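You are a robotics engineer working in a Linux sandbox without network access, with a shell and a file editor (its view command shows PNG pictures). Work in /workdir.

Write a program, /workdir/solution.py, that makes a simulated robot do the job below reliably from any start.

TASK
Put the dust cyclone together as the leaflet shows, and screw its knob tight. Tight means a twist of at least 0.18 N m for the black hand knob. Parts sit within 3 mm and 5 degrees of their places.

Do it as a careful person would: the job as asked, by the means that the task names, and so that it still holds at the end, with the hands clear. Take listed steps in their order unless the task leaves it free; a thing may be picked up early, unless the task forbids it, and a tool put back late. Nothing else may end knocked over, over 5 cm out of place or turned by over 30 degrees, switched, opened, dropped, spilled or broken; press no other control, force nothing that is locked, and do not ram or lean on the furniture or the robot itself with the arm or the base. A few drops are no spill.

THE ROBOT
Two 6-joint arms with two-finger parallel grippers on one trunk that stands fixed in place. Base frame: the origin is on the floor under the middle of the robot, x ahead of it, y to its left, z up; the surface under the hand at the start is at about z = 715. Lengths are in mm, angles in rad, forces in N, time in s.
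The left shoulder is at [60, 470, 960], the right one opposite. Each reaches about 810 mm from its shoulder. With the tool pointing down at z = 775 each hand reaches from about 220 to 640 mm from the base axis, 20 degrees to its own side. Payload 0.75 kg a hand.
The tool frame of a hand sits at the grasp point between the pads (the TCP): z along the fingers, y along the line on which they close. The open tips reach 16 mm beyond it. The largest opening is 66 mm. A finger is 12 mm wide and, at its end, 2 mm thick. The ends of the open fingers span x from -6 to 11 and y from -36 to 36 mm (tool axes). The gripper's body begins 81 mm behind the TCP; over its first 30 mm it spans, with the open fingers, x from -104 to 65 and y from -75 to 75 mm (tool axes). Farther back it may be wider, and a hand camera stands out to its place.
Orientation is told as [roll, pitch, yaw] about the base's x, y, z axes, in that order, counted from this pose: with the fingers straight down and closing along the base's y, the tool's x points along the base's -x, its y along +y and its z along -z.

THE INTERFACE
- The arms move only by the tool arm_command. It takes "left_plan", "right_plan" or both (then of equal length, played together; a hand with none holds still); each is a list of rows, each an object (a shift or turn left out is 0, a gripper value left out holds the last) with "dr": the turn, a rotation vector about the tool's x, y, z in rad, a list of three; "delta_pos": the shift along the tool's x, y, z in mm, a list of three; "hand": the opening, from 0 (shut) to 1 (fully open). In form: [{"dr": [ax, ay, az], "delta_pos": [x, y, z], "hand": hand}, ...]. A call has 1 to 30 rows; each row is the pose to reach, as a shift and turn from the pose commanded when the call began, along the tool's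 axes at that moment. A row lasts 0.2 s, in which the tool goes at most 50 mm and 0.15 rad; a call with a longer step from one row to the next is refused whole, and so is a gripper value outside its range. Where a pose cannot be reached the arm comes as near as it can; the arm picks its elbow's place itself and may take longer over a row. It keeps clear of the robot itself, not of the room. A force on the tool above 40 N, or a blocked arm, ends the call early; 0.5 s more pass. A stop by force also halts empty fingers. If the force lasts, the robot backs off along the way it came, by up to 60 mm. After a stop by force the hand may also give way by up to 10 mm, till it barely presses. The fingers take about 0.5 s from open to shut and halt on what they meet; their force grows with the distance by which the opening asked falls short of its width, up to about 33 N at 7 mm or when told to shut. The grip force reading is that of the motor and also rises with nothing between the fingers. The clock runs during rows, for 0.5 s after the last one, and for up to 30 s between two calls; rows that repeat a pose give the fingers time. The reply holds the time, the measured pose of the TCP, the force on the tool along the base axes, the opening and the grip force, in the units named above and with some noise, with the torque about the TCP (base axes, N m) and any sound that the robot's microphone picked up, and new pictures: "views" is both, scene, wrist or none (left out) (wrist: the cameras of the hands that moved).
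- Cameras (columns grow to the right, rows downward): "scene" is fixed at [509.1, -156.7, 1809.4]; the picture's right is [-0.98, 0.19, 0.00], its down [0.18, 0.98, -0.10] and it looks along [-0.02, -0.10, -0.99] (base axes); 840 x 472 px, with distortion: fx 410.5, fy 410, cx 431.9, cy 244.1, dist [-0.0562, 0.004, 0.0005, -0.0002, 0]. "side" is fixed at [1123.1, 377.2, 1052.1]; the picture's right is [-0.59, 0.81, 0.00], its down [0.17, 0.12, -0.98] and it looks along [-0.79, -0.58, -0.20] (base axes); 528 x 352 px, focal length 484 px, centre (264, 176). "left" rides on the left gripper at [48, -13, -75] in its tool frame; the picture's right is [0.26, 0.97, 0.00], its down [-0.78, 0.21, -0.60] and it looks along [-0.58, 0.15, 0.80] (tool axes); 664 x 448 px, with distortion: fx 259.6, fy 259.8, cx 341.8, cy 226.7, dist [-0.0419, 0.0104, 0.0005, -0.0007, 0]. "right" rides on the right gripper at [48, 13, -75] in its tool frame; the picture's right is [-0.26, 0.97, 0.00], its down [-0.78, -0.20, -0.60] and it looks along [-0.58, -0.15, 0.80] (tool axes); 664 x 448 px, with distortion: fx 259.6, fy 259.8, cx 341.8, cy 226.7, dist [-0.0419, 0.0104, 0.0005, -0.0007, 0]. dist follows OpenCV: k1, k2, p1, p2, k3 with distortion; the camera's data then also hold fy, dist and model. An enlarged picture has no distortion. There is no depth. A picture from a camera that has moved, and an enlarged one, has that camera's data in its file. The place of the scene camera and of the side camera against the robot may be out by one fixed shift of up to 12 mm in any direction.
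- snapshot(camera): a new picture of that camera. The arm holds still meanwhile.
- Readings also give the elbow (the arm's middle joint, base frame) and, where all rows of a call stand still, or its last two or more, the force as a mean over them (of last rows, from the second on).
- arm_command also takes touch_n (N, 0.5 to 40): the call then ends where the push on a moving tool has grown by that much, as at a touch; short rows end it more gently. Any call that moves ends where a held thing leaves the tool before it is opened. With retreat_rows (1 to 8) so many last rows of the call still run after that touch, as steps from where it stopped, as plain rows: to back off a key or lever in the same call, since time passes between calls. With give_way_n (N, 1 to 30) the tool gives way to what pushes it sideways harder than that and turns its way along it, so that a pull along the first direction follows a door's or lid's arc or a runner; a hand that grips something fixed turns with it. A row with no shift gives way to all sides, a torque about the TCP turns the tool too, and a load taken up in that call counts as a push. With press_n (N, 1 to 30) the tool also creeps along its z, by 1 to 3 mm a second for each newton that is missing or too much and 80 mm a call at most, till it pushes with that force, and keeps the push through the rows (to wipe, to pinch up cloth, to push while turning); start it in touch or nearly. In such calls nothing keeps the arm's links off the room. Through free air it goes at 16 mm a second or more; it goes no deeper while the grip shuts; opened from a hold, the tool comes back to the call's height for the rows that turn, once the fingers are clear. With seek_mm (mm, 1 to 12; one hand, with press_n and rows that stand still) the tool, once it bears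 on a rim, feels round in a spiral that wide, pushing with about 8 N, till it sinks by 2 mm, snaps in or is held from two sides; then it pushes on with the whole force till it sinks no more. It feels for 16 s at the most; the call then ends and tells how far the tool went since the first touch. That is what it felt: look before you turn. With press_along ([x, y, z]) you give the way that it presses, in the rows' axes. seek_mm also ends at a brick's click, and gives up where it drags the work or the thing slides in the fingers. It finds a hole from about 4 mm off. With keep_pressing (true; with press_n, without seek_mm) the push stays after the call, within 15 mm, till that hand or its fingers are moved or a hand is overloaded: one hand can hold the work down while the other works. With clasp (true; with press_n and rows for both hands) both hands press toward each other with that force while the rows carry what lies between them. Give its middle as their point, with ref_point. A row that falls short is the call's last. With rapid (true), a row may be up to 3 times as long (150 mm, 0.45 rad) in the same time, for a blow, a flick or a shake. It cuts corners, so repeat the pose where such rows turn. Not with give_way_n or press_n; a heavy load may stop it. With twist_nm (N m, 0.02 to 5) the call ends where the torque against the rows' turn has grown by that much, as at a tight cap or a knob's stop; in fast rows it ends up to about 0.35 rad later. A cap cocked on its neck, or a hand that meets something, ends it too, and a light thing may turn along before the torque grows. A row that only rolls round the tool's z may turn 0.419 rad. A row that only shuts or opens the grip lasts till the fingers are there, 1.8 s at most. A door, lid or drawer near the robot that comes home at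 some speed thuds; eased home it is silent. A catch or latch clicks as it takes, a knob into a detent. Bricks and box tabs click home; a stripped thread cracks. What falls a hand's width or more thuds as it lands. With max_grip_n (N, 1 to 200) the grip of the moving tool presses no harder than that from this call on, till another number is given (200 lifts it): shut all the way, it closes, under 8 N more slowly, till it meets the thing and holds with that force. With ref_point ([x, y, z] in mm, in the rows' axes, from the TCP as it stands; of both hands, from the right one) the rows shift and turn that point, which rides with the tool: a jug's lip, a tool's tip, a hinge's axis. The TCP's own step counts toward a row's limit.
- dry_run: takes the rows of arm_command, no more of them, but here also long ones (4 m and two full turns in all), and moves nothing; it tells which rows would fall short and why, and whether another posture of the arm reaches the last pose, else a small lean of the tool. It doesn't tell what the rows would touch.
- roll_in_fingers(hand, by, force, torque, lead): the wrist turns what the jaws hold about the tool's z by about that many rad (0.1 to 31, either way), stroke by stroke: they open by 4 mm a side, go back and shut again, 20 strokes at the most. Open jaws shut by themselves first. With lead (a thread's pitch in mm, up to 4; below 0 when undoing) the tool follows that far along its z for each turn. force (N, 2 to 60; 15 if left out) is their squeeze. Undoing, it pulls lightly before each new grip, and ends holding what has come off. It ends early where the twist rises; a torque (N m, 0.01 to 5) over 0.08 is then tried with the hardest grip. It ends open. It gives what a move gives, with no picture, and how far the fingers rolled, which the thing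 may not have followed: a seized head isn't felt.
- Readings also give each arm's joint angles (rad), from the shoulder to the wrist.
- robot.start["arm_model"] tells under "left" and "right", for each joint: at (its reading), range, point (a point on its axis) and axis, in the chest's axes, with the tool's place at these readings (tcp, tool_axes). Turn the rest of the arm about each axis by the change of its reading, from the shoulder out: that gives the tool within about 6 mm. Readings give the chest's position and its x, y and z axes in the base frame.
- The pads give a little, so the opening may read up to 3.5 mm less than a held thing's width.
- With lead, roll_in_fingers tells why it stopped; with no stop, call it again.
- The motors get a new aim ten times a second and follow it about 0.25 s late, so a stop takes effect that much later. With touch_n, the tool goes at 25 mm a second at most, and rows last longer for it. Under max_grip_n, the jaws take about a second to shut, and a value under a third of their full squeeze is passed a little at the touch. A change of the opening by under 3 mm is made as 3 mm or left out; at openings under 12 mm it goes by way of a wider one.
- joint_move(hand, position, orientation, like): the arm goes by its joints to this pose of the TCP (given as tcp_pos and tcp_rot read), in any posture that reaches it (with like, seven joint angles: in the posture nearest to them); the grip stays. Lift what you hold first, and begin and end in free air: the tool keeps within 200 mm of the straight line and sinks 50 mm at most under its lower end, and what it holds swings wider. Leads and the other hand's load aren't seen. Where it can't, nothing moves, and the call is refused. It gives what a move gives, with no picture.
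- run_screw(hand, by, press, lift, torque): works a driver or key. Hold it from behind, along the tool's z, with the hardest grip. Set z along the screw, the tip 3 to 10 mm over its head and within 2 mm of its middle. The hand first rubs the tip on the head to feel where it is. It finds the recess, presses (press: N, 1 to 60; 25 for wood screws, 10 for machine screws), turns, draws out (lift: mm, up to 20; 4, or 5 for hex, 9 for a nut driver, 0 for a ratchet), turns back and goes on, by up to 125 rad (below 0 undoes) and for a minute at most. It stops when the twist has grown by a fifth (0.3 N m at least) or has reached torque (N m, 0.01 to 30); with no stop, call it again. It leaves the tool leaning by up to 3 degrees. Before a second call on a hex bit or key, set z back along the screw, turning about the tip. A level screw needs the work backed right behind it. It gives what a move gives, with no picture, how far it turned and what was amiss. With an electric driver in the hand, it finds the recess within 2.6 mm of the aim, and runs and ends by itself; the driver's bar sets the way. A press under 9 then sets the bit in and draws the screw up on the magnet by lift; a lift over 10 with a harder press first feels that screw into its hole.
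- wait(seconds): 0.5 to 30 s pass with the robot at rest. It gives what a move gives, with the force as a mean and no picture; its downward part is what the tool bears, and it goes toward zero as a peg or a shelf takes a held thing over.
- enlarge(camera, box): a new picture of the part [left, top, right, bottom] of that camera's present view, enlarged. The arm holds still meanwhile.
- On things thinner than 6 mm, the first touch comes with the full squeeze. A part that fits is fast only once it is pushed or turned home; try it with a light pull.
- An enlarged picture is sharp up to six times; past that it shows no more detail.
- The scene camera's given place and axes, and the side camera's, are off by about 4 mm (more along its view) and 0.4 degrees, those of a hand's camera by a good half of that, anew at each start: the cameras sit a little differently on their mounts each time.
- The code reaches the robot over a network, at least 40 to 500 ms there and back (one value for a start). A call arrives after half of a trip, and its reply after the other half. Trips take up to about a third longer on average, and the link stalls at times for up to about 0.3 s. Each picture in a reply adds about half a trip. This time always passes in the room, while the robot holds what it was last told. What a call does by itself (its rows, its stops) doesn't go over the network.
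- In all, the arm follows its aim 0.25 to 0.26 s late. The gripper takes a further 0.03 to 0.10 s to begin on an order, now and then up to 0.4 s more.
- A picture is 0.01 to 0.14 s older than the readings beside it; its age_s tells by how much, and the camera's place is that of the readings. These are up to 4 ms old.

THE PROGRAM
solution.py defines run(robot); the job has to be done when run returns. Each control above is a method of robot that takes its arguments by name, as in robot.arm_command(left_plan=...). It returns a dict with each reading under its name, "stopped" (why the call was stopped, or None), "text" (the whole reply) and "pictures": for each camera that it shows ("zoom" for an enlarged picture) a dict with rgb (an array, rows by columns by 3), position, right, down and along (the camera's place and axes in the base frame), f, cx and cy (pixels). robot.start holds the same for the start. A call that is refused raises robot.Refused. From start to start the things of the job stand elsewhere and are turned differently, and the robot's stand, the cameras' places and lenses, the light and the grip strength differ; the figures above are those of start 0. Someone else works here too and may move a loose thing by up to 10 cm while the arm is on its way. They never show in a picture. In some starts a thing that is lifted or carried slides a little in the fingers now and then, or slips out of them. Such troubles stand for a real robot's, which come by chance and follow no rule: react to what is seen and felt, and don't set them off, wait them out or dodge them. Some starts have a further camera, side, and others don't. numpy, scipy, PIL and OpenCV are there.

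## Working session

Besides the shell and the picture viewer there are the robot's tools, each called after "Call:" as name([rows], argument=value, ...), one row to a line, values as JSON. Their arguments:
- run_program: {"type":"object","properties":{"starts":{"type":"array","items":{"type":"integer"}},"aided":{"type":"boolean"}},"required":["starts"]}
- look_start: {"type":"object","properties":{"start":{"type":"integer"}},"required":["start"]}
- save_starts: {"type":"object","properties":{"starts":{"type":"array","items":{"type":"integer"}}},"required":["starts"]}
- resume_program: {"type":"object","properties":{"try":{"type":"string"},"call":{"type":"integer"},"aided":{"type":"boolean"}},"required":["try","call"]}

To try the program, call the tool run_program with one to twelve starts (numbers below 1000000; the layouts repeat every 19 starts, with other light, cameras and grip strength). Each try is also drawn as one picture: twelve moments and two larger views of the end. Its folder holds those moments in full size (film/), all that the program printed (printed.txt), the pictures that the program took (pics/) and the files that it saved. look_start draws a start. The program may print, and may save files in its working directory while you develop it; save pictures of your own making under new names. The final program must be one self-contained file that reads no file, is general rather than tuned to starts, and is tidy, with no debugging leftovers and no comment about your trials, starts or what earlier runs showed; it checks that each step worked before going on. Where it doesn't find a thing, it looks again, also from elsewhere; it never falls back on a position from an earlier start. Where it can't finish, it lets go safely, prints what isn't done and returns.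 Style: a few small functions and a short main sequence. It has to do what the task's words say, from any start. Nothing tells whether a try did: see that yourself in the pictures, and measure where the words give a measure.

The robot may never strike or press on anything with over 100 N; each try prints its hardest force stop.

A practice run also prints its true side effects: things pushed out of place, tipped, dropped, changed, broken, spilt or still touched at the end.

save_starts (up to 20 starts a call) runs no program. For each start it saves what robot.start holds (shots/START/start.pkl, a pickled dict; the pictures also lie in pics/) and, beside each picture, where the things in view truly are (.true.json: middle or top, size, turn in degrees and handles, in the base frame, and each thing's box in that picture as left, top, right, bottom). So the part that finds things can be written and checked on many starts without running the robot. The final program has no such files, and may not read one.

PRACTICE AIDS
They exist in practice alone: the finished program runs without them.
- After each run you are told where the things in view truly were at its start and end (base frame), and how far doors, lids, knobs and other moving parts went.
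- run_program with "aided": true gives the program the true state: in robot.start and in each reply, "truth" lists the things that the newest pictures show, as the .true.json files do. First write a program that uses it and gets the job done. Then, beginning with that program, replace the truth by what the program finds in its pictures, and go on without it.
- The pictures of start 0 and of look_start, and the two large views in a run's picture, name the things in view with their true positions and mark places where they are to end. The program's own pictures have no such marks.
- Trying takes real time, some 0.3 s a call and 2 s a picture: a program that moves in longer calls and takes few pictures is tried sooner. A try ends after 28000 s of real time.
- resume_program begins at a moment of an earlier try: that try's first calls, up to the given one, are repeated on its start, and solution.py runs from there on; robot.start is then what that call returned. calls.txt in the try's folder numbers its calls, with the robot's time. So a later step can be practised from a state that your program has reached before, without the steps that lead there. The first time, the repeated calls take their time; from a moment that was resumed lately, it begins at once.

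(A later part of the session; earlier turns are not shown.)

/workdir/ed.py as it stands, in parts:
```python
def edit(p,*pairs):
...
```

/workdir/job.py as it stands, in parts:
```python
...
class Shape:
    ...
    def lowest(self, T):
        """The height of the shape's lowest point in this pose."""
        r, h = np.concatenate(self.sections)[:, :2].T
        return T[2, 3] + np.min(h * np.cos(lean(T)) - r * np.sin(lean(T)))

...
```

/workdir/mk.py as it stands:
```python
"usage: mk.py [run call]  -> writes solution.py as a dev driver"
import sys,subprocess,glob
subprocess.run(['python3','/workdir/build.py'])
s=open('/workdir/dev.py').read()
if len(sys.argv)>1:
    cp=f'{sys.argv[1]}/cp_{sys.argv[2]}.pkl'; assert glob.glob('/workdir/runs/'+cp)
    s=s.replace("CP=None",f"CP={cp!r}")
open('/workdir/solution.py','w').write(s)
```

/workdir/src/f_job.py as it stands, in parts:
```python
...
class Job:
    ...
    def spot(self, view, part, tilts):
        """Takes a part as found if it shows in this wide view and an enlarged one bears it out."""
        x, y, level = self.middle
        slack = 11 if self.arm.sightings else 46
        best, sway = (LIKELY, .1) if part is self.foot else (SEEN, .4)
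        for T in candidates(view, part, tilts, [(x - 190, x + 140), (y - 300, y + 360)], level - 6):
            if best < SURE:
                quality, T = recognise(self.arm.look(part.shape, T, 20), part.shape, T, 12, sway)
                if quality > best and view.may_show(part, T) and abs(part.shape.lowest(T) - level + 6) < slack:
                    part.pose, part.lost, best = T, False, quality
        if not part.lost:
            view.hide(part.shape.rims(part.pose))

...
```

```bash
cd /workdir && cat src/a_geometry.py src/b_shapes.py src/c_vision.py
```

```text
"""Puts the dust cyclone together: cone, filter, sleeve and dome on the foot's post, then the knob.

Lengths are in mm and angles in rad; a pose is a 4 x 4 matrix in the base frame. Every part is a
solid of revolution whose pose is found by fitting its outline to a hand camera's picture.
"""
import itertools
from dataclasses import dataclass

import cv2
import numpy as np
from scipy.spatial.transform import Rotation

X, Y, Z = np.eye(3)
TABLE, BOARD = 715.0, 727.0  # heights of the table top and of the job board


class Trouble(Exception):
    """A step did not work and may be tried again."""


class Failure(Exception):
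    """The job cannot be finished."""


# ---------------------------------------------------------------- geometry

def unit(v):
    return v / np.linalg.norm(v, axis=-1, keepdims=True)


def pose(place=(0, 0, 0), turn=(0, 0, 0)):
    """The pose with this origin and this rotation vector or matrix."""
    turn, T = np.array(turn, float), np.eye(4)
    T[:3, :3], T[:3, 3] = turn if turn.ndim == 2 else cv2.Rodrigues(turn)[0], place
    return T


def apply(T, points):
    return np.asarray(points) @ T[:3, :3].T + T[:3, 3]


def rotvec(T):
    return Rotation.from_matrix(T[:3, :3]).as_rotvec()


def between(A, B):
    """B as seen from A."""
    return np.linalg.inv(A) @ B


def turned(T, turn, pivot):
    """T turned about a point of the base frame."""
    return pose(pivot, turn) @ pose(-np.asarray(pivot)) @ T


def aligned(T, like):
    """T spun about its own axis till it faces as the other pose does."""
    R = between(T, like)
    return T @ pose(turn=np.arctan2(R[1, 0] - R[0, 1], R[0, 0] + R[1, 1]) * Z)


def lean(T):
    return np.arccos(np.clip(T[2, 2], -1, 1))


def gap(A, B):
    return np.linalg.norm(A[:3, 3] - B[:3, 3])


# ---------------------------------------------------------------- the parts

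SHARP, SMOOTH, LOBED = range(3)  # kinds of corner in a section: only the smooth one shows no rim
ROUND = np.radians(np.arange(0, 360, 2))


def ring(radius, height, kind, angles):
    radius = radius + (.72 * np.cos(9 * angles) if kind == LOBED else 0)
    return np.stack(np.broadcast_arrays(radius * np.cos(angles), radius * np.sin(angles), height), -1)


class Shape:
    """A solid of revolution about z. A section is a loop of corners (radius, height, kind)."""

    def __init__(self, sections, solids=None):
        self.sections = [np.array([(*c, SHARP)[:3] for c in s], float) for s in sections]
        self.solids = self.sections if solids is None else solids
        self.radius, self.height = np.concatenate(self.sections)[:, :2].max(0)
        self.inside = np.zeros((1500, 300), np.uint8)  # the section at 5 cells a millimetre
        for solid in self.solids:
            cv2.fillPoly(self.inside, [np.int32((np.array(solid)[:, :2] + [0, 140]) * 80)], 1, shift=4)
        self.inside = cv2.erode(self.inside, np.ones((3, 3), np.uint8))
        rims, self.walls = [], []
        for section in self.sections:
            for (r, h, kind), above in zip(section, np.roll(section, -1, 0)):
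                if r > 0 and kind != SMOOTH:
                    count = int(np.clip(3 * r, 20, 90)) * (2 if kind == LOBED else 1)
                    rims.append(ring(r, h, kind, np.linspace(0, 2 * np.pi, count, False)[:, None] + [0, .01]))
                if above[1] > h + 1.5 and min(r, above[0]) > 0:
                    low = ring(r, h, kind, ROUND)
                    rise = ring(*above, ROUND) - low
                    self.walls.append((low, rise, np.cross(low - ring(r, h, kind, ROUND - .035), rise)))
        self.rim_lines = np.concatenate(rims)

    def distance(self, points):
        """How far points lie outside the shape, with its hollows and undercuts filled."""
        r, h = np.concatenate(self.sections)[:, :2].T
        out, up = np.hypot(points[..., :1], points[..., 1:2]), points[..., 2:]
        return np.hypot(np.maximum(out - r, 0), up - np.clip(up, 0, h)).min(-1)

    def lowest(self, T):
        """The height of the shape's lowest point in this pose."""
        r, h = np.concatenate(self.sections)[:, :2].T
        return T[2, 3] + np.min(h * np.cos(lean(T)) - r * np.sin(lean(T)))

    def rims(self, T):
        """Points on all of the shape's rims."""
        return apply(T, np.concatenate([ring(*corner, ROUND[::8]) for corner in np.concatenate(self.sections)]))

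    def edges(self, eye):
        """Points on the rims and silhouettes that an eye sees, and a neighbour along the edge of each."""
        lines = [self.rim_lines]
        for low, rise, normals in self.walls:
            facing = (normals * (eye - low)).sum(1) > 0
            share = (np.arange(1, rise[0, 2] - .5, 2)[:, None] / rise[0, 2] + [0, .01])[..., None]
            lines += [low[k] + share * rise[k] for k in np.flatnonzero(facing != np.roll(facing, 1))]
        lines = np.concatenate(lines)
        ray = lines[:, :1] + unit(eye - lines[:, :1]) * np.arange(.7, 130, 1.5)[:, None]
        column = np.minimum(np.hypot(ray[..., 0], ray[..., 1]) * 5 + .5, 299).astype(int)
        row = np.clip(ray[..., 2] * 5 + 700.5, 0, 1499).astype(int)
        return lines[~self.inside[row, column].any(1)]


@dataclass(eq=False)
class Part:
    """A part of the cyclone. Heights on the post are those of its underside over the board."""
    name: str
    shape: Shape
    stack: Shape = None  # what the foot looks like once the part is on it
    width: float = 0  # between the fingers
    grip: float = 0  # how high up the pads hold it
    mouth: float = 0  # how high up its narrow opening begins
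    narrow: float = 0  # where that opening meets the stack
    release: float = 0  # where it is let go
    seat: float = 0  # where it comes to rest
    rests: tuple = ()  # the tilts, in degrees, at which it can lie when fallen over
    redness: tuple = (-9, 9)  # the range of log(red / blue) in pictures of it
    lightest: float = 999  # and the most green
    pose: np.ndarray = None  # where it was last known to be
    lost: bool = True
    seated: bool = False


FOOT = Shape([[(0, 0), (46, 0), (46, 32.8), (42.1, 32.8, 1), (42.1, 40), (40.9, 41.3), (38.3, 41.3), (38.3, 5),
               (7.1, 5), (7.1, 104.8), (3.9, 108), (3.9, 137.4, 1), (3, 140), (0, 140)]])
CONE = Shape([[(7.35, 0), (17.1, 0), (17.1, 3, 1), (27, 32, 1), (27, 44), (7.35, 44)]])
FILTER = Shape([[(7.4, 0), (23.5, 0), (23.5, 2.8), (22.8, 2.8, 1), (22.8, 49.2, 1), (23.5, 49.2), (23.5, 51.3),
                 (22.8, 52), (8.4, 52), (7.4, 50)]])
SLEEVE = Shape([[(24, 0), (27, 0), (27, 52), (24.65, 52), (24, 49.7)]])
DOME = Shape([[(42.6, 0, 1), (46, 0), (46, 68), (24, 80), (24, 94), (4.55, 94), (4.55, 80, 1), (23, 79, 1),
               (42.6, 66, 1)]], solids=[[(4.55, 80), (24, 80), (24, 94), (4.55, 94)]])
KNOB = Shape([[(5.45, 0), (11, 0), (11, 6.8), (16.15, 6.8, 2), (16.15, 18.9, 2), (14.35, 20.6, 2), (0, 20.6), (0, 15),
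               (4.4, 15, 1), (4.4, 1)]])

CLOSED = Shape([[(0, 0), (46, 0), (46, 33), (46, 101), (24, 113), (24, 127), (3.9, 127), (3.9, 137.4, 1), (3, 140),
                 (0, 140)]])


def make_parts():
    """The parts in the leaflet's order."""
    with_cone = Shape(FOOT.sections + [CONE.sections[0] + 5.5 * Y])
    with_filter, with_sleeve = (Shape(FOOT.sections + [[(7.1, 49, 1), (r, 49, 1), (r, 100.7), (7.1, 100.7, 1)]])
                                for r in (FILTER.radius, SLEEVE.radius))
    return [Part("cone", CONE, with_cone, 54, 40, 0, 140, 18, 5.5, (25, 75, 180), (.35, 9)),
            Part("filter", FILTER, with_filter, 46, 42, 0, 140, 50, 49, (25, 90), (-9, .5)),
            Part("sleeve", SLEEVE, with_sleeve, 54, 42, 0, 101, 50, 49, (25, 90), (-9, .6)),
            Part("dome", DOME, CLOSED, 48, 89, 80, 60, 33, 33, (20, 90, 130, 180)),
            Part("knob", KNOB, CLOSED, 33, 14, 0, 140, 134, 135, (20, 49, 90, 180), (-.4, .35), 120)]

# ---------------------------------------------------------------- seeing

FAINT, LIKELY, SEEN, SURE = .33, .42, .5, .6  # shares of an outline that the picture bears out

# Straight edges of a finger in the tool frame, with y counted from half the opening.
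FINGER = np.array([[(-2.7, .4, 17.1), (7.4, .4, 17.1)], [(-2.7, .4, 17.1), (-23.3, 6, -41)],
                   [(7.4, .4, 17.1), (17.9, 5.5, -36)], [(1.2, 2.1, -1.3), (-13.2, 6, -41)],
                   [(1.2, 2.1, -1.3), (8.1, 5.5, -36)], [(7.4, 1.8, 17.1), (17.9, 25.5, -36)]])


def finger_edges(width):
    edges = FINGER + width / 2 * Y
    return np.array([edges, edges * [1, -1, 1]])


def camera_pose(picture):
    return pose(picture["position"], np.c_[picture["right"], picture["down"], picture["along"]])


def project(lens, points):
    """Pixels of points that are given in the camera's frame."""
    xy = points[..., :2] / np.maximum(points[..., 2:], 1)
    k1, k2 = lens.get("dist", (0, 0))[:2]
    r2 = (xy ** 2).sum(-1, keepdims=True)
    return xy * (1 + k1 * r2 + k2 * r2 ** 2) * [lens["f"], lens.get("fy", lens["f"])] + [lens["cx"], lens["cy"]]


def sample(image, pixels):
    return cv2.remap(image, np.float32(pixels), None, cv2.INTER_LINEAR, borderMode=cv2.BORDER_REPLICATE)


def doubled(normals):
    """Directions as vectors at twice their angle, so that opposite ones are alike."""
    return np.stack([normals[..., 0] ** 2 - normals[..., 1] ** 2, 2 * normals[..., 0] * normals[..., 1]], -1)


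def weights(pixels, normals, spacing):
    """How much each point of an outline counts: crowded points less, and both directions of the picture alike."""
    _, cell, count = np.unique(np.int32(pixels / spacing) @ [1, 4096], return_inverse=True, return_counts=True)
    spread = normals.T / count[cell] @ normals + np.eye(2) / 10
    return (normals @ np.linalg.inv(spread) * normals).sum(1) / count[cell] / 2


def reduced(picture, factor):
    """An enlarged picture made smaller by a factor."""
    rgb = cv2.resize(np.float32(picture["rgb"]), None, fx=factor, fy=factor, interpolation=cv2.INTER_AREA)
    middle = {c: (picture[c] + .5) * factor - .5 for c in ("cx", "cy")}
    return dict(picture, rgb=rgb, f=picture["f"] * factor, **middle)


class View:
    """A hand camera's picture with the true poses of the camera and the tool."""

    def __init__(self, picture, camera, tool, width=None):
        self.lens, self.camera, self.tool = picture, camera, tool
        self.rgb = np.float32(picture["rgb"])
        self.log = cv2.GaussianBlur(np.log(self.rgb + 25), (0, 0), .8)
        self.fields = {}
        self.free = np.zeros(self.rgb.shape[:2], np.uint8)  # where no finger and no border is
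        self.free[3:-3, 3:-3] = 1
        for finger in finger_edges(width) if width is not None else ():
            corners = np.r_[finger[:, 0], finger[:, 1], finger[:, 1] * 1.4 - finger[:, 0] * .4]
            self.hide(apply(tool, corners))

    def hide(self, points):
        """Leaves out the part of the picture that a thing with these corners covers."""
        hull = cv2.convexHull(np.int32(np.clip(self.pixels(points), -5000, 5000)))
        cv2.fillConvexPoly(self.free, hull, 0)
        cv2.polylines(self.free, [hull], True, 0, 7)
        self.fields.clear()

    def pixels(self, points):
        return project(self.lens, (points - self.camera[:3, 3]) @ self.camera[:3, :3])

    def scale(self, point):
        """Pixels a millimetre at this point."""
        return self.lens["f"] / ((point - self.camera[:3, 3]) @ self.camera[:3, 2])

    def shows(self, pixels):
        column, row = np.int32(np.clip(pixels, 0, np.array(self.free.shape[::-1]) - 1)).T
        return self.free[row, column] > 0

    def may_show(self, part, T):
        """Whether a part in this pose is mostly in sight, and the picture has its colour there."""
        pixels = self.pixels(part.shape.rims(T))
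        inside = np.zeros_like(self.free)
        cv2.fillConvexPoly(inside, cv2.convexHull(np.int32(np.clip(pixels, -5000, 5000))), 1)
        if self.shows(pixels).mean() < .7 or not (inside & self.free).any():
            return False
        red, green, blue = np.median(self.rgb[inside & self.free > 0], 0) + 10
        return green < part.lightest and part.redness[0] < np.log(red / blue) < part.redness[1]

    def trace(self, lines):
        """The points of these edges that are in sight, their pixels and the edges' normals there."""
        pixels = self.pixels(lines)
        seen = self.shows(pixels[:, 0])
        return lines[seen, 0], pixels[seen, 0], unit(pixels[seen, 1] - pixels[seen, 0])[:, ::-1] * [-1, 1]

    def outline(self, shape, T):
        return self.trace(apply(T, shape.edges(between(T, self.camera)[:3, 3])))

    def field(self, shrink):
        """Where edges run and which way, in the picture made smaller by a factor."""
        if shrink not in self.fields:
            small, free = (cv2.resize(image, None, fx=1 / shrink, fy=1 / shrink, interpolation=cv2.INTER_AREA)
                           for image in (self.log, self.free))
            gradient = np.stack([cv2.Sobel(small, -1, 1, 0), cv2.Sobel(small, -1, 0, 1)], -1) / 8
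            strength = (gradient ** 2).sum((2, 3))[..., None] + .025 ** 2
            self.fields[shrink] = cv2.GaussianBlur(doubled(gradient).sum(2) / strength, (0, 0), .8) * free[..., None]
        return self.fields[shrink]

    def nearest_edges(self, pixels, normals, spread):
        """For each pixel, how far along its normal the likeliest edge lies, and how clear that is."""
        steps = np.arange(-int(2.5 * spread) - 3, int(2.5 * spread) + 4)
        across = pixels[:, None] + normals[:, None] * steps[:, None]
        strips = np.array([sample(self.log, across + normals[:, None, ::-1] * [k, -k]) for k in (-3, -1, 1, 3)])
        slopes = (strips[:, :, 2:] - strips[:, :, :-2]) / 2
        slope = np.linalg.norm(slopes.mean(0), axis=2)
        unevenness = slopes.var(0).sum(2)[:, 1:-1]
        before, here, after = slope[:, :-2], slope[:, 1:-1], slope[:, 2:]
        peak = (here >= before) & (here > after)
        offset = steps[2:-2] + peak * (before - after) / (2 * np.minimum(before + after - 2 * here, -1e-9))
        clear = peak * here ** 2 / (here ** 2 + 3 * unevenness + .015 ** 2)
        best = np.arange(len(pixels)), np.argmax(clear * np.exp(-.5 * (offset / spread) ** 2), 1)
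        return offset[best], clear[best]


def search(view, shape, T, reach):
    """Slides the outline over the picture by up to reach mm: the best score and its pose, at the same height."""
    points, pixels, normals = view.outline(shape, T)
    if len(points) < 30:
        return 0, T
    middle, eye = points.mean(0), view.camera[:3, 3]
    shrink = max(1, round(.7 * view.scale(middle)))
    margin = int(reach * view.scale(middle) / shrink) + 1
    cells = np.int32((pixels + .5) / shrink)
    (left, top), (width, height) = cells.min(0), np.ptp(cells, axis=0) + 1
    stencil = np.zeros((height, width, 2), np.float32)
    shares = weights(pixels, normals, 3 * view.scale(middle)) * len(cells) / (len(cells) + 20)
    np.add.at(stencil, (cells[:, 1] - top, cells[:, 0] - left), doubled(normals) * shares[:, None])
    field = cv2.copyMakeBorder(view.field(shrink), margin, margin + 1, margin, margin + 1, cv2.BORDER_CONSTANT)
    scores = cv2.matchTemplate(field[top:top + height + 2 * margin, left:left + width + 2 * margin], stencil,
                               cv2.TM_CCORR)
    _, score, _, best = cv2.minMaxLoc(scores)
    ray = middle - eye + view.camera[:3, :2] @ (np.array(best) - margin) * shrink / view.scale(middle)
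    return score, pose(eye - middle + ray * (middle - eye)[2] / ray[2]) @ T


def fit(view, shape, T, upright=False):
    """Pulls the outline onto the picture's edges: the share of it that is borne out, and the pose."""
    for spread in (5, 4, 3, 2, 2, 1.5, 1.5):
        points, pixels, normals = view.outline(shape, T)
        if len(points) < 30:
            return 0, T
        offset, clear = view.nearest_edges(pixels, normals, spread)
        middle = points.mean(0)
        motions = [X, Y, Z] + [np.cross(axis, points - middle) / 50 for axis in (X, Y, Z)]
        effect = np.stack([((view.pixels(points + m / 10) - pixels) * normals).sum(1) * 10 for m in motions], 1)
        damping, step = np.diag([.01] * 3 + [1e9 if upright else .1] * 2 + [.1]), np.zeros(6)
        for _ in range(5):
            weight = clear / (1 + (2 * (offset - effect @ step) / spread) ** 2) ** 2
            step = np.linalg.solve(effect.T * weight @ effect + damping, effect.T @ (weight * offset))
        T = pose(step[:3]) @ turned(T, step[3:] / 50, middle)
    borne_out = clear / (1 + ((offset - effect @ step) / .9) ** 4)
    return weights(pixels, normals, 3 * view.scale(middle)) @ borne_out, T


def locate(view, shape, T, reach, sway=0, upright=False):
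    """The quality and pose of a shape that lies within reach mm and sway rad of T."""
    middle = apply(T, shape.height / 2 * Z)
    ray = unit(middle - view.camera[:3, 3])
    sways = np.linspace(-sway, sway, 2 * int(np.ceil(sway * shape.height / 5)) + 1)
    depths = np.linspace(-1, 1, 2 * int(np.ceil(min(reach, 12) / 4)) + 1) * min(reach, 12)
    spins = np.radians(np.arange(0, 40, 8)) if shape is KNOB else [0]
    guesses = [pose(ray * depth) @ turned(T, T[:3, :2] @ (a, b), middle) @ pose(turn=spin * Z)
               for a, b, depth, spin in itertools.product(sways, sways, depths, spins)]
    found = sorted((search(view, shape, guess, reach) for guess in guesses), key=lambda f: -f[0])
    found = sorted((search(view, shape, guess, 3) for _, guess in found[:12]), key=lambda f: -f[0])
    return max((fit(view, shape, guess, upright) for _, guess in found[:5]), key=lambda f: f[0])


def recognise(view, shape, T, reach, sway=.4):
    """As locate, but a shape that is tilted or only half fits is also tried leaning otherwise."""
    found = locate(view, shape, T, reach)
    if found[0] < SURE and (found[0] > .28 or lean(T) > .2):
        found = max(found, locate(view, shape, T, reach, sway), key=lambda f: f[0])
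    return found


def mount_error(view, width):
    """How far the camera sits from its stated place on the tool, told by where it sees the fingers."""
    ends = finger_edges(width).reshape(-1, 1, 2, 3)
    share = (np.linspace(.1, .9, 14)[:, None] + [0, .01])[..., None]
    lines = (ends[:, :, :1] * (1 - share) + ends[:, :, 1:] * share).reshape(-1, 2, 3)
    error = np.zeros(3)
    for step, count in ((1, 9), (.25, 4)):
        points, _, normals = view.trace(apply(view.tool, lines - error))
        shifts = step * np.array(list(itertools.product(range(-count, count + 1), repeat=3)))
        pixels = view.pixels(points - (shifts @ view.tool[:3, :3].T)[:, None])
        shrink = 2 if step == 1 else 1
        scores = (sample(view.field(shrink), (pixels + .5) / shrink - .5) * doubled(normals)).sum((1, 2))
        error = error + shifts[scores.argmax()]
    return error


def candidates(view, part, tilts, area, level):
    """The likeliest poses of a part that rests, at one of these tilts, on a level within an area."""
    turns = [tilt * np.array([np.cos(a), np.sin(a), 0]) for tilt in np.radians(tilts)
             for a in np.linspace(0, 2 * np.pi, int(15 * np.sin(tilt) + 1.5), False)]
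    shape, found, best = part.shape, [], []
    for x, y, turn in itertools.product(*(np.arange(low + 25, high + 25, 50) for low, high in area), turns):
        T = pose((x, y, 0), turn) @ pose(-shape.height / 2 * Z)
        T = pose((level - shape.lowest(T)) * Z) @ T
        if view.shows(view.pixels(shape.rims(T))).mean() > .5:
            found.append(search(view, shape, T, 30))
    found = (T for _, T in sorted(found, key=lambda f: -f[0])[:200] if view.may_show(part, T))
    for _, T in sorted((search(view, shape, T, 10) for T in itertools.islice(found, 30)), key=lambda f: -f[0]):
        if all(gap(T, other) > 20 or T[:3, 2] @ other[:3, 2] < .5 for other in best):
            best.append(T)
    return best[:5]
```

```bash
cd /workdir && cat src/d_arm.py src/e_plan.py dev.py hooks.py build.py ed.py
```

```text
# ---------------------------------------------------------------- the arms

UPPER_ARM, FOREARM, HAND, CRANK = 305.9, 300.0, 199.7, .1959
FRICTION = np.array([4.5, 11, 7, 4, 3, 5]) / 1000  # how far each joint trails its aim
REACH = 598.0  # the longest stretch from shoulder to wrist that is used
OPEN = 66.0
GRIP = np.array([2.4, 0, 10])  # the middle of the pads, in the tool frame


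class Arm:
    """An arm whose joint offsets and camera mount are worked out from its own pictures."""

    def __init__(self, robot, side):
        self.robot, self.side, self.sign = robot, side, 1 if side == "right" else -1
        model = robot.start["arm_model"][side]
        self.shoulder = np.add(model["point"][1], robot.start["chest position"])
        self.limits = np.delete(model["range"], 2, 0).T
        self.offsets, self.sightings, self.parked = np.zeros(6), [], False
        self.part = self.held = None  # a held part and its pose in the tool frame
        self.read(robot.start)
        self.aim = self.joints.copy()
        self.lens = robot.start["pictures"][side]
        view = View(self.lens, camera_pose(self.lens), self.pose)
        self.stated_mount = between(self.pose, view.camera)
        self.mount = pose(mount_error(view, self.width)) @ self.stated_mount

    def forward(self, q):
        swing, pitch = pose(self.shoulder, self.sign * q[0] * Z), pose(turn=(q[1] + CRANK) * Y)
        wrist = swing @ pitch @ pose(UPPER_ARM * Z, (q[2] - CRANK) * Y) @ pose(FOREARM * Z, self.sign * q[3] * Z)
        return wrist @ pose(turn=q[4] * Y) @ pose(HAND * Z, self.sign * q[5] * Z)

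    def stretch(self, T):
        """The distance from the shoulder to the wrist."""
        return np.linalg.norm(apply(T, -HAND * Z) - self.shoulder)

    def inverse(self, T):
        x, y, z = apply(T, -HAND * Z) - self.shoulder
        bend = np.arccos(np.clip((self.stretch(T) ** 2 - UPPER_ARM ** 2 - FOREARM ** 2)
                                 / (2 * UPPER_ARM * FOREARM), -1, 1))
        upper = np.arctan2(np.hypot(x, y), z) - np.arctan2(FOREARM * np.sin(bend), UPPER_ARM + FOREARM * np.cos(bend))
        swing = np.arctan2(y, x)
        R = between(pose(turn=swing * Z) @ pose(turn=(upper + bend) * Y), T)
        wrist = np.arctan2(R[1, 2], R[0, 2]), np.arccos(np.clip(R[2, 2], -1, 1)), np.arctan2(R[2, 1], -R[2, 0])
        return np.array([swing, upper - CRANK, bend + CRANK, *wrist]) * [self.sign, 1, 1, self.sign, 1, self.sign]

    def strain(self, T):
        """A cost that grows toward the ends of the arm's reach and of its joints' ranges."""
        q, stretch = self.inverse(T), self.stretch(T)
        if stretch > REACH or (np.abs(q - self.limits.mean(0)) > np.ptp(self.limits, axis=0) / 2 - .15).any():
            return np.inf
        return np.exp((stretch - 590) / 12) + .1 * (q[3] ** 2 + q[5] ** 2) + np.exp((.45 - q[4]) * 8)

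    def levers(self, q, point):
        """How a point of the tool moves with each joint."""
        moved = [apply(self.forward(q + turn), point) for turn in np.eye(6) / 1000]
        return (moved - apply(self.forward(q), point)).T * 1000

    def read(self, reply):
        """Takes in a reply. The finely told place of the tool sharpens the coarsely told joints."""
        q = np.delete(reply[self.side + "_joint angles"], 2)
        J, miss = self.levers(q, np.zeros(3)), reply[self.side + "_tcp_pos"] - self.forward(q)[:3, 3]
        self.joints = q + J.T @ np.linalg.solve(J @ J.T + 250 ** 2 * np.eye(3), miss)
        self.width, self.reply = reply[self.side + "_width"], reply

    @property
    def pose(self):
        return self.forward(self.joints + self.offsets)

    def look(self, shape=None, T=None, margin=0):
        """A picture from the hand's camera: all of it, or enlarged round a shape."""
        if shape is None:
            picture = self.robot.snapshot(camera=self.side)["pictures"][self.side]
        else:
            points = shape.rims(between(self.pose @ self.mount, T))
            depth = max(points[:, 2].mean(), 50)
            pixels, pad = project(self.lens, points), margin * self.lens["f"] / depth
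            size = np.array(self.lens["rgb"].shape[1::-1])
            low = np.clip(pixels.min(0) - pad, 0, size - 60)
            high = np.clip(pixels.max(0) + pad, low + 60, size)
            picture = self.robot.enlarge(camera=self.side, box=[int(v) for v in (*low, *high)])["pictures"]["zoom"]
            picture = reduced(picture, min(1, 4 * depth / picture["f"]))
        self.joints = self.inverse(camera_pose(picture) @ np.linalg.inv(self.stated_mount))
        return View(picture, self.pose @ self.mount, self.pose, self.width)

    def send(self, rows, **options):
        self.read(self.robot.arm_command(**{self.side + "_plan": rows}, **options))
        if self.reply["stopped"]:
            self.aim = self.joints
            raise Trouble(f"the {self.side} arm was {self.reply['stopped'].split(';')[0]}")

    def command(self, path, speed):
        """Sends the aim through these poses, by at most speed mm a row."""
        poses = [self.forward(self.aim)]
        for end in path:
            start = poses[-1]
            shift, turn = end[:3, 3] - start[:3, 3], rotvec(between(start, end))
            count = int(max(np.linalg.norm(shift) / speed, np.linalg.norm(turn) / .14)) + 1
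            poses += [pose(shift * s) @ start @ pose(turn=turn * s) for s in np.arange(1, count + 1) / count]
        for first in range(0, len(poses) - 1, 20):
            steps = [between(poses[first], T) for T in poses[first + 1:first + 21]]
            self.send([{"delta_pos": T[:3, 3].tolist(), "dr": rotvec(T).tolist()} for T in steps])
        self.aim = self.joints + np.clip(self.inverse(path[-1]) - self.joints, -1.3 * FRICTION, 1.3 * FRICTION)

    def step(self, goal, speed=15):
        """One straight move, with the aim put ahead by each joint's friction."""
        change = self.inverse(goal) - self.joints - self.offsets
        change = (change + FRICTION * np.sign(change)) * (np.abs(change) > .0015)
        self.command([self.forward(self.joints + change)], speed)

    def move(self, goal, within=4.0, point=GRIP, speed=15, tries=8):
        """Moves till a point of the tool is at its goal, and tells how far off it is; the height counts half."""
        for _ in range(tries):
            self.step(goal, speed)
            miss = np.linalg.norm((apply(self.pose, point) - apply(goal, point)) * [1, 1, .5])
            if miss < within:
                break
        return miss

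    def roll(self, angle):
        """Turns the last joint alone to this angle about the fingers."""
        change = angle - self.sign * self.aim[5]
        count = int(abs(change) / .35) + 1
        self.send([{"dr": [0, 0, change * (k + 1) / count]} for k in range(count)])
        self.aim = np.r_[self.aim[:5], self.sign * angle]

    @property
    def twist(self):
        """The torque that the last joint gives about the fingers, with its friction."""
        return -self.pose[:3, 2] @ self.reply[self.side + "_torque"]

    def rise(self, height):
        if self.pose[2, 3] < height - 10:
            self.move(self.within_reach(pose((height - self.pose[2, 3]) * Z) @ self.pose), 15, speed=20)

    def travel(self, goal, height, within=4):
        """A long move by the joints, with the tool no lower than a height on the way."""
        def raised(T, z):
            return pose(max(0, z - T[2, 3]) * Z) @ T

        self.rise(height)
        start, end = self.aim, self.inverse(self.within_reach(raised(goal, height))) - self.offsets
        count = int(max(np.abs(end - start).sum() / .13, np.abs(end - start)[:3].max() / .05)) + 2
        path = [self.forward(start + (end - start) * (1 - np.cos(np.pi * s)) / 4 + (end - start) * s / 2)
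                for s in np.arange(1, count + 1) / count]
        floor = np.linspace(self.forward(start)[2, 3], path[-1][2, 3], count + 1)[1:]
        self.command([self.within_reach(raised(T, z), 603) for T, z in zip(path, floor)], 48)
        self.move(goal, within, speed=25)

    def within_reach(self, T, limit=595):
        """T drawn in toward the shoulder, level, as far as the arm's length asks."""
        out = apply(T, -HAND * Z) - self.shoulder
        excess = np.hypot(*out[:2]) - np.sqrt(limit ** 2 - out[2] ** 2)
        return pose(-max(0, excess) * unit(out * [1, 1, 0])) @ T

    def holds(self):
        return self.part is not None and abs(self.width - self.part.width) < 4

    def fingers(self, width, force=200):
        self.send([{"hand": float(np.clip(width / OPEN, 0, 1))}] * 2, max_grip_n=force)


def calibrate(arms):
    """Finds the joint offsets with which all sightings show the foot upright, on the board and in one place."""
    def foot(arm, offsets, joints, seen):
        T = arm.forward(joints + offsets) @ seen
        return np.r_[apply(T, 100 * Z), 200 * T[:2, 2]]

    for _ in range(3):
        rows, wanted = [np.diag([30] * 12 + [0, 0, .5])], [np.r_[-30 * arms[0].offsets, -30 * arms[1].offsets, 0, 0, 0]]
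        for k, arm in enumerate(arms):
            for sighting in arm.sightings:
                now, row = foot(arm, arm.offsets, *sighting), np.zeros((5, 15))
                row[:, 6 * k:6 * k + 6] = np.transpose([foot(arm, arm.offsets + d / 1000, *sighting) - now
                                                        for d in np.eye(6)]) * 1000
                row[:3, 12:] = -np.eye(3)
                rows.append(row)
                wanted.append(np.array([0, 0, BOARD + 100, 0, 0]) - now)
        change = np.linalg.lstsq(np.concatenate(rows), np.concatenate(wanted), rcond=None)[0]
        for k, arm in enumerate(arms):
            arm.offsets = arm.offsets + change[6 * k:6 * k + 6]
    return pose(change[12:] + BOARD * Z)



# ---------------------------------------------------------------- planning

SPOUT = np.array([(-90, -32, 0), (0, 32, 35)])  # the foot's spout with its jig, from the middle of the foot


class Room:
    """What a hand has to keep clear of: round things by their shapes, the rest as boxes."""

    def __init__(self, middle, things):
        x, y, z = middle
        self.things = things
        self.boxes = np.array([
            [(-999, -999, 0), (999, 999, z - (BOARD - TABLE))],
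            [(x - 144, y - 270, 0), (x + 67, y + 270, z)],
            middle + SPOUT,
            [(-999, -999, 820), (203, 999, 888)],  # the robot's stand
            [(x - 160, -999, 0), (x + 120, y - 285, z + 258)],  # the leaflet
            [(x + 108, y - 250, 0), (999, 999, z + 25)],  # the sockets, the plug and its cord
            [(x + 140, -999, 0), (999, y - 200, z + 190)]])  # the hand vacuum

    def clearance(self, tools, width=OPEN):
        """For each tool pose, the least distance between the hand and the room."""
        fingers = [(x, side * (y + width / 2), z, r) for x, y, z, r in FINGER_BALLS for side in (-1, 1)]
        balls = np.array(fingers + BODY_BALLS)
        points = np.einsum("nij,bj->nbi", tools[:, :3, :3], balls[:, :3]) + tools[:, None, :3, 3]
        away = [np.linalg.norm(points - np.clip(points, low, high), axis=-1) for low, high in self.boxes]
        away += [shape.distance(apply(np.linalg.inv(T), points)) for shape, T in self.things]
        return (np.min(away, 0) - balls[:, 3]).min(1)


FINGER_BALLS = [(2.4, 1, 13, 4), (2, 4, 0, 8), (0, 9, -20, 13), (0, 14, -45, 18)]
BODY_BALLS = ([(x, y, z, 4) for x in (-17, 0, 17) for y in np.linspace(-72, 72, 9) for z in (-84, -104)]
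              + [(0, y, -105, 26) for y in (-30, 0, 30)] + [(52, y, -82, 17) for y in (-14, 14)]
              + [(x, y, -120, 28) for x in (-45, -82) for y in (-12, 12)] + [(0, 0, z, 40) for z in (-150, -200)])


def view_pose(arm, target, distance, tilt, swing=0):
    """A tool pose from which the camera sees a point clear of the fingers; it leans as far as the reach asks."""
    out = target - arm.shoulder
    for more in np.arange(0, 1, .05):
        T = pose(target, (np.arctan2(out[1], out[0]) + swing) * Z) @ pose(turn=(np.pi - tilt - more) * Y)
        T = T @ pose(distance * np.array([.24, .07 * arm.sign, -.97]) - arm.mount[:3, 3])
        if arm.stretch(T) < 580:
            break
    return T


def from_above(arm, point):
    """A tool pose with the pads at a point, as near upright as it can be with the elbow bent enough to hold still."""
    out = point - arm.shoulder
    for tilt in np.arange(0, .5, .005):
        T = pose(point, np.arctan2(out[1], out[0]) * Z) @ pose(turn=(np.pi - tilt) * Y) @ pose(-GRIP * Z)
        if arm.inverse(T)[2] - arm.offsets[2] > .63:
            break
    return T


def approach(arm, T):
    """The poses that a hand passes on its way to and from a grip."""
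    return [T, T @ pose(-60 * Z)] + [arm.within_reach(pose(up * Z) @ T, 570) for up in (70, 140)]


def grasp(height, tilt, azimuth=0):
    """The tool's pose on a part: the pads at this height, the fingers tilted against its axis."""
    return pose(height * Z, azimuth * Z) @ pose(turn=(np.pi - tilt) * Y) @ pose(-GRIP)


def best_hold(arm, room, part, T, tilt, path):
    """The cost and the tool pose of the best way to hold a part at T; path lists the tool poses to pass."""
    tools = np.array([path(T @ grasp(part.grip, tilt, azimuth)) for azimuth in np.radians(np.arange(0, 360, 10))])
    clear = room.clearance(tools.reshape(-1, 4, 4), min(OPEN, part.width + 16)).reshape(len(tools), -1).min(1)
    costs = [max(map(arm.strain, way)) + np.exp((6 - c) / 4) if c > 1 else np.inf for way, c in zip(tools, clear)]
    return min(costs), tools[np.argmin(costs), 0]
import sys,os,time,traceback; sys.path.insert(0,'/workdir')
import hooks
from job import *
CP=None
def run(robot):
    sys.stdout=open('out.txt','w',buffering=1)
    hooks.install()
    try:
        if CP: J=hooks.restore(robot,CP)
        else:
            R=hooks.Counted(robot); J=Job(R); J.robot=R
            J.persist(J.survey)
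        for p in J.parts[:4]:
            if not p.seated: J.persist(J.install,p)
        J.persist(J.fasten,J.parts[4])
        J.persist(J.withdraw)
        print('DONE')
    except Exception as e:
        traceback.print_exc(file=sys.stdout); print(repr(e),file=sys.__stdout__)
    finally: hooks.save()
"dev logging around job.py"
import numpy as np, cv2, pickle, time, job
from job import *
np.set_printoptions(suppress=True,precision=1,linewidth=200)
NAMES={'orange cone':'cone','pleated filter':'filter','mesh sleeve':'sleeve','clear dome':'dome','black hand knob':'knob','cyclone foot':'foot'}
TRUE={}; LOG=[]; N=[0]; DEPTH=[0]
def name(shape):
    for k in 'FOOT CONE FILTER SLEEVE DOME KNOB'.split():
        if shape is getattr(job,k): return k.lower()
    return 'stack'
def overlay(view,shape,T,text=''):
    im=np.uint8(view.rgb[...,::-1]).copy()
    for u in view.outline(shape,T)[1]: cv2.circle(im,(int(u[0]*16),int(u[1]*16)),20,(0,255,0),-1,cv2.LINE_AA,4)
    cv2.putText(im,text,(5,25),0,.8,(0,255,255),2)
    return im
def tilt(T): return np.degrees(T[:2,2])
def record(view,name,**k):
    if view.lens['rgb'].dtype!=np.uint8: view.lens['rgb']=np.uint8(view.lens['rgb']+.5)
    LOG.append(dict(n=N[0],name=name,lens=view.lens,camera=view.camera,tool=view.tool,width=getattr(view,'width',None),**k))
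def view_of(L): return View(L['lens'],L['camera'],L['tool'],L['width'])
def install(verbose=True):
    def logged(f,tag):
        def g(view,shape,T,*a,**k):
            DEPTH[0]+=1; t0=time.time()
            try: q,S=f(view,shape,T,*a,**k)
            finally: DEPTH[0]-=1
            if DEPTH[0]: return q,S
            N[0]+=1
            print(f'  [{N[0]}] {tag} {name(shape)} q={q:.2f} at',S[:3,3],'tilt',tilt(S),'moved',S[:3,3]-T[:3,3],'in tool',between(view.tool,S)[:3,3],f'{time.time()-t0:.1f}s',*([('true',TRUE[name(shape)]['centre'],TRUE[name(shape)]['tilt'])] if name(shape) in TRUE else []))
            cv2.imwrite(f'o{N[0]:03d}.jpg',overlay(view,shape,S,f'{N[0]} {name(shape)} {q:.2f}'))
            record(view,name(shape),T0=T,T=S,q=q,sections=len(shape.sections))
            return q,S
        return g
    job.locate=logged(job.locate,'locate'); job.recognise=logged(job.recognise,'recog')
    _cand=job.candidates
    def candidates(view,shape,turns,*a):
        t0=time.time(); C=_cand(view,shape,turns,*a); print('  candidates',shape.name,len(turns),[T[:3,3].round().tolist() for T in C],f'{time.time()-t0:.1f}s')
        if not any(L['lens'] is view.lens for L in LOG[-30:]): record(view,'survey',foot=pose((a[0][0][0]+190,a[0][1][0]+300,a[1])))
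        return C
    job.candidates=candidates
    _init=View.__init__
    def init(self,picture,camera,tool,width=None):
        _init(self,picture,camera,tool,width); self.width=width
    View.__init__=init
    _move=Arm.move
    def move(self,goal,within=4.0,point=GRIP,*a,**k):
        n=getattr(self,'calls',0)
        r=_move(self,goal,within,point,*a,**k)
        if verbose: print(f'  move {self.side} to',goal[:3,3],f'within {within} miss',apply(self.pose,point)-apply(goal,point),'calls',self.calls-n,'t',self.reply['clock'])
        return r
    Arm.move=move
    _command=Arm.command
    def command(self,*a,**o):
        self.calls=getattr(self,'calls',0)+1
        _command(self,*a,**o)
    Arm.command=command
    _fingers=Arm.fingers
    def fingers(self,*a,**k):
        _fingers(self,*a,**k)
        if a[0]==0: print('  fingers',a,self.width,self.reply[self.side+'_finger_force'],'t',self.reply['clock'])
    Arm.fingers=fingers
    _let=Job.let_go
    def let_go(self):
        checkpoint(self,''); _let(self)
    Job.let_go=let_go
    _cal=job.calibrate
    def calibrate(arms):
        F=_cal(arms)
        res=[[(between(F,a.forward(q+a.offsets)@s)@[0,0,100,1])[:3]-[0,0,100] for q,s in a.sightings] for a in arms]
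        print('  calib foot',F[:3,3],[np.degrees(a.offsets) for a in arms],'res',[np.abs(r).max(0) if r else None for r in res])
        return F
    job.calibrate=calibrate
def truth(robot):
    return {NAMES.get(t['name'],t['name']):t for t in robot.start['truth']}
def save(): pickle.dump(LOG,open('log.pkl','wb'))
class Counted:
    def __init__(s,robot,n=0): s._r=robot; s.n=n; s.start=robot.start; s.Refused=robot.Refused
    def __getattr__(s,k):
        f=getattr(s._r,k)
        def g(**a):
            s.n+=1; r=f(**a)
            if k in ('enlarge','snapshot') and r.get('truth'): TRUE.update({NAMES.get(t['name'],t['name']):t for t in r['truth']})
            return r
        return g
NCP=[0]
def shape_name(s): return next((k for k in 'FOOT CONE FILTER SLEEVE DOME KNOB CLOSED'.split() if s is getattr(job,k)),None)
class Pk(pickle.Pickler):
    def persistent_id(self,o):
        if isinstance(o,Counted): return 'robot'
        if isinstance(o,Shape): return shape_name(o)
def checkpoint(J,tag):
    n=J.robot.n
    for a in J.arms: a.reply={k:v for k,v in a.reply.items() if k!='pictures'}
    Pk(open(f'cp_{n}.pkl','wb')).dump((n,J)); print('CHECKPOINT',tag,'call',n,'t',max(a.reply['clock'] for a in J.arms))
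def restore(robot,path):
    import glob
    R=Counted(robot)
    class Up(pickle.Unpickler):
        def persistent_load(self,k): return R if k=='robot' else getattr(job,k)
    R.n,J=Up(open(glob.glob('/workdir/runs/'+path)[0],'rb')).load()
    for p,f in zip(J.parts,make_parts()):
        for k in 'stack width grip mouth narrow release seat rests redness lightest'.split(): setattr(p,k,getattr(f,k))
        if p.seated: J.foot.shape=p.stack
    return J
import glob
def source(): return ''.join(open(f).read() for f in sorted(glob.glob('/workdir/src/[a-z]_*.py')))
if __name__=='__main__': open('/workdir/job.py','w').write(source())
def edit(p,*pairs):
    p='/workdir/src/'+p; s=open(p).read()
    for a,b in pairs:
        if isinstance(a,tuple):
            i=s.index(a[0]); j=s.index(a[1],i) if a[1] else len(s); s=s[:i]+b+s[j:]
        else:
            assert s.count(a)==1,(p,a,s.count(a)); s=s.replace(a,b)
    open(p,'w').write(s)
```

```bash
cd /workdir && python3 - <<'E'
from ed import edit
edit('f_job.py',("slack = 11 if self.arm.sightings else 46","slack = 13 if self.arm.sightings else 46"),
("abs(part.shape.lowest(T) - level + 6) < slack","abs(part.shape.lowest(T) - level + 8) < slack"))
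E
python3 mk.py && cat solution.py | head -8
```

```text
import sys,os,time,traceback; sys.path.insert(0,'/workdir')
import hooks
from job import *
CP=None
def run(robot):
    sys.stdout=open('out.txt','w',buffering=1)
    hooks.install()
    try:
```

Call:
run_program(starts=[70,66,63,73])

```text
start 70: the program ran to its end; ended at 639 s after 417 calls; force stops 0; side effects: none; picture: runs/032_start70/film.png
truly, at the start (base frame, mm): orange cone middle [336.0, 244.0, 737.0], turned 176.0 degrees; pleated filter middle [428.0, 124.0, 753.0], turned 40.0 degrees; mesh sleeve middle [372.0, -170.0, 753.0], turned 67.0 degrees; clear dome middle [350.0, -286.0, 774.0], turned 143.0 degrees; black hand knob middle [418.0, 19.0, 737.0], turned -95.0 degrees; cyclone foot middle [354.0, -70.0, 797.0], turned -90.0 degrees; grey job board middle [335.0, -70.0, 729.0], turned -90.0 degrees; black hand vacuum plug middle [545.0, -100.0, 734.0], turned -25.0 degrees; hand vacuum cord middle [526.0, -375.0, 721.0]
truly, at the end (base frame, mm): orange cone middle [371.0, -76.0, 755.0], turned 10.0 degrees; pleated filter middle [371.0, -76.0, 803.0], turned -40.0 degrees; mesh sleeve middle [372.0, -77.0, 803.0], turned 73.0 degrees; clear dome middle [371.0, -76.0, 808.0], turned 102.0 degrees; black hand knob middle [371.0, -76.0, 866.0], turned -117.0 degrees; cyclone leaflet middle [332.0, -614.0, 848.0], turned -85.0 degrees; hand vacuum cord middle [526.0, -375.0, 721.0]; hand vacuum switch middle [711.0, -400.0, 864.0], turned to -11.0 degrees (shut -11.0, open 11.0); silver hand vacuum middle [634.0, -393.0, 797.0], turned 85.0 degrees; dust cup release button middle [712.0, -374.0, 826.0], slid to -0.0 (shut 0.0, open 3.0); fan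 speed knob middle [770.0, -544.0, 975.0], turned to 0.0 degrees (shut 0.0, open 100.0); yellow desk fan middle [698.0, -602.0, 862.0], turned 89.0 degrees; fan rotor middle [714.0, -602.0, 870.0], turned to -0.0 degrees (shut 0.0, open 360.0); cyclone foot middle [352.0, -74.0, 797.0], turned -95.0 degrees
truly, parts that move: hand vacuum switch turns from -11 (shut) to 11 (open) degrees: -11 at the start, -11 to -11 on the way, -11 at the end; fan speed knob turns from 0 (shut) to 100 (open) degrees: 0 at the start, 0 to 0 on the way, 0 at the end; fan rotor turns from 0 (shut) to 360 (open) degrees: -0 at the start, -0 to -0 on the way, -0 at the end; dust cup release button slides from 0 (shut) to 3 (open) mm: -0 at the start, -0 to -0 on the way, -0 at the end

start 66: the program ran to its end; ended at 979 s after 691 calls; force stops 0; side effects: none; picture: runs/032_start66/film.png
truly, at the start (base frame, mm): orange cone middle [493.0, 276.0, 737.0], turned 127.0 degrees; pleated filter middle [409.0, 101.0, 753.0], turned -160.0 degrees; mesh sleeve middle [369.0, -189.0, 753.0], turned -115.0 degrees; clear dome middle [490.0, -147.0, 774.0], turned 12.0 degrees; black hand knob middle [536.0, 223.0, 737.0], turned 8.0 degrees; cyclone foot middle [454.0, -20.0, 797.0], turned -90.0 degrees; grey job board middle [435.0, -20.0, 729.0], turned -90.0 degrees; black hand vacuum plug middle [645.0, -50.0, 734.0], turned -25.0 degrees; hand vacuum cord middle [626.0, -325.0, 721.0]; cyclone leaflet middle [436.0, -537.0, 848.0], turned -93.0 degrees
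truly, at the end (base frame, mm): orange cone middle [464.0, -19.0, 755.0], turned 92.0 degrees; pleated filter middle [463.0, -20.0, 803.0], turned -105.0 degrees; mesh sleeve middle [463.0, -19.0, 803.0], turned -38.0 degrees; clear dome middle [464.0, -20.0, 808.0], turned -19.0 degrees; black hand knob middle [464.0, -20.0, 865.0], turned -83.0 degrees; cyclone leaflet middle [436.0, -537.0, 848.0], turned -93.0 degrees; hand vacuum cord middle [626.0, -325.0, 721.0]

start 63: the program ran to its end; ended at 640 s after 480 calls; force stops 0; side effects: none; picture: runs/032_start63/film.png
truly, at the start (base frame, mm): orange cone middle [385.0, 285.0, 749.0], turned -94.0 degrees; pleated filter middle [528.0, 179.0, 753.0], turned 6.0 degrees; mesh sleeve middle [482.0, -78.0, 753.0], turned 110.0 degrees; clear dome middle [465.0, -175.0, 774.0], turned -90.0 degrees; black hand knob middle [347.0, 131.0, 737.0], turned 8.0 degrees; grey fan plug middle [350.0, -875.0, 930.0], turned 180.0 degrees; cyclone leaflet middle [426.0, -469.0, 848.0], turned -89.0 degrees; fan cord middle [558.0, -743.0, 749.0]; cyclone foot middle [454.0, 30.0, 797.0], turned -90.0 degrees; grey job board middle [435.0, 30.0, 729.0], turned -90.0 degrees
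truly, at the end (base frame, mm): orange cone middle [471.0, 23.0, 756.0], turned -28.0 degrees; pleated filter middle [473.0, 23.0, 804.0], turned -35.0 degrees; mesh sleeve middle [472.0, 23.0, 804.0], turned 121.0 degrees; clear dome middle [473.0, 24.0, 809.0], turned -23.0 degrees; black hand knob middle [474.0, 24.0, 866.0], turned 66.0 degrees; cyclone leaflet middle [426.0, -469.0, 848.0], turned -89.0 degrees; hand vacuum cord middle [626.0, -275.0, 721.0]
truly, parts that move: hand vacuum switch turns from -11 (shut) to 11 (open) degrees: -11 at the start, -11 to -11 on the way, -11 at the end; dust cup release button slides from 0 (shut) to 3 (open) mm: -0 at the start, -0 to -0 on the way, -0 at the end; fan rotor turns from 0 (shut) to 360 (open) degrees: -0 at the start, -0 to -0 on the way, -0 at the end

start 73: the program ran to its end; ended at 769 s after 553 calls; force stops 0; side effects: none; picture: runs/032_start73/film.png
truly, at the start (base frame, mm): orange cone middle [498.0, 42.0, 749.0], turned -21.0 degrees; pleated filter middle [420.0, 126.0, 753.0], turned 144.0 degrees; mesh sleeve middle [369.0, -290.0, 753.0], turned 28.0 degrees; clear dome middle [498.0, -251.0, 774.0], turned 104.0 degrees; black hand knob middle [559.0, 155.0, 732.0], turned -90.0 degrees; cyclone foot middle [454.0, -70.0, 797.0], turned -90.0 degrees; grey job board middle [435.0, -70.0, 729.0], turned -90.0 degrees; black hand vacuum plug middle [645.0, -100.0, 734.0], turned -25.0 degrees
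truly, at the end (base frame, mm): orange cone middle [470.0, -77.0, 755.0], turned 13.0 degrees; pleated filter middle [471.0, -76.0, 803.0], turned 62.0 degrees; mesh sleeve middle [471.0, -77.0, 803.0], turned 150.0 degrees; clear dome middle [471.0, -76.0, 808.0], turned 140.0 degrees; black hand knob middle [471.0, -76.0, 866.0], turned -13.0 degrees; cyclone leaflet middle [438.0, -570.0, 848.0], turned -91.0 degrees; hand vacuum cord middle [626.0, -375.0, 721.0]
truly, parts that move: dust cup release button slides from 0 (shut) to 3 (open) mm: -0 at the start, -0 to -0 on the way, -0 at the end; hand vacuum switch turns from -11 (shut) to 11 (open) degrees: -11 at the start, -11 to -11 on the way, -11 at the end
```

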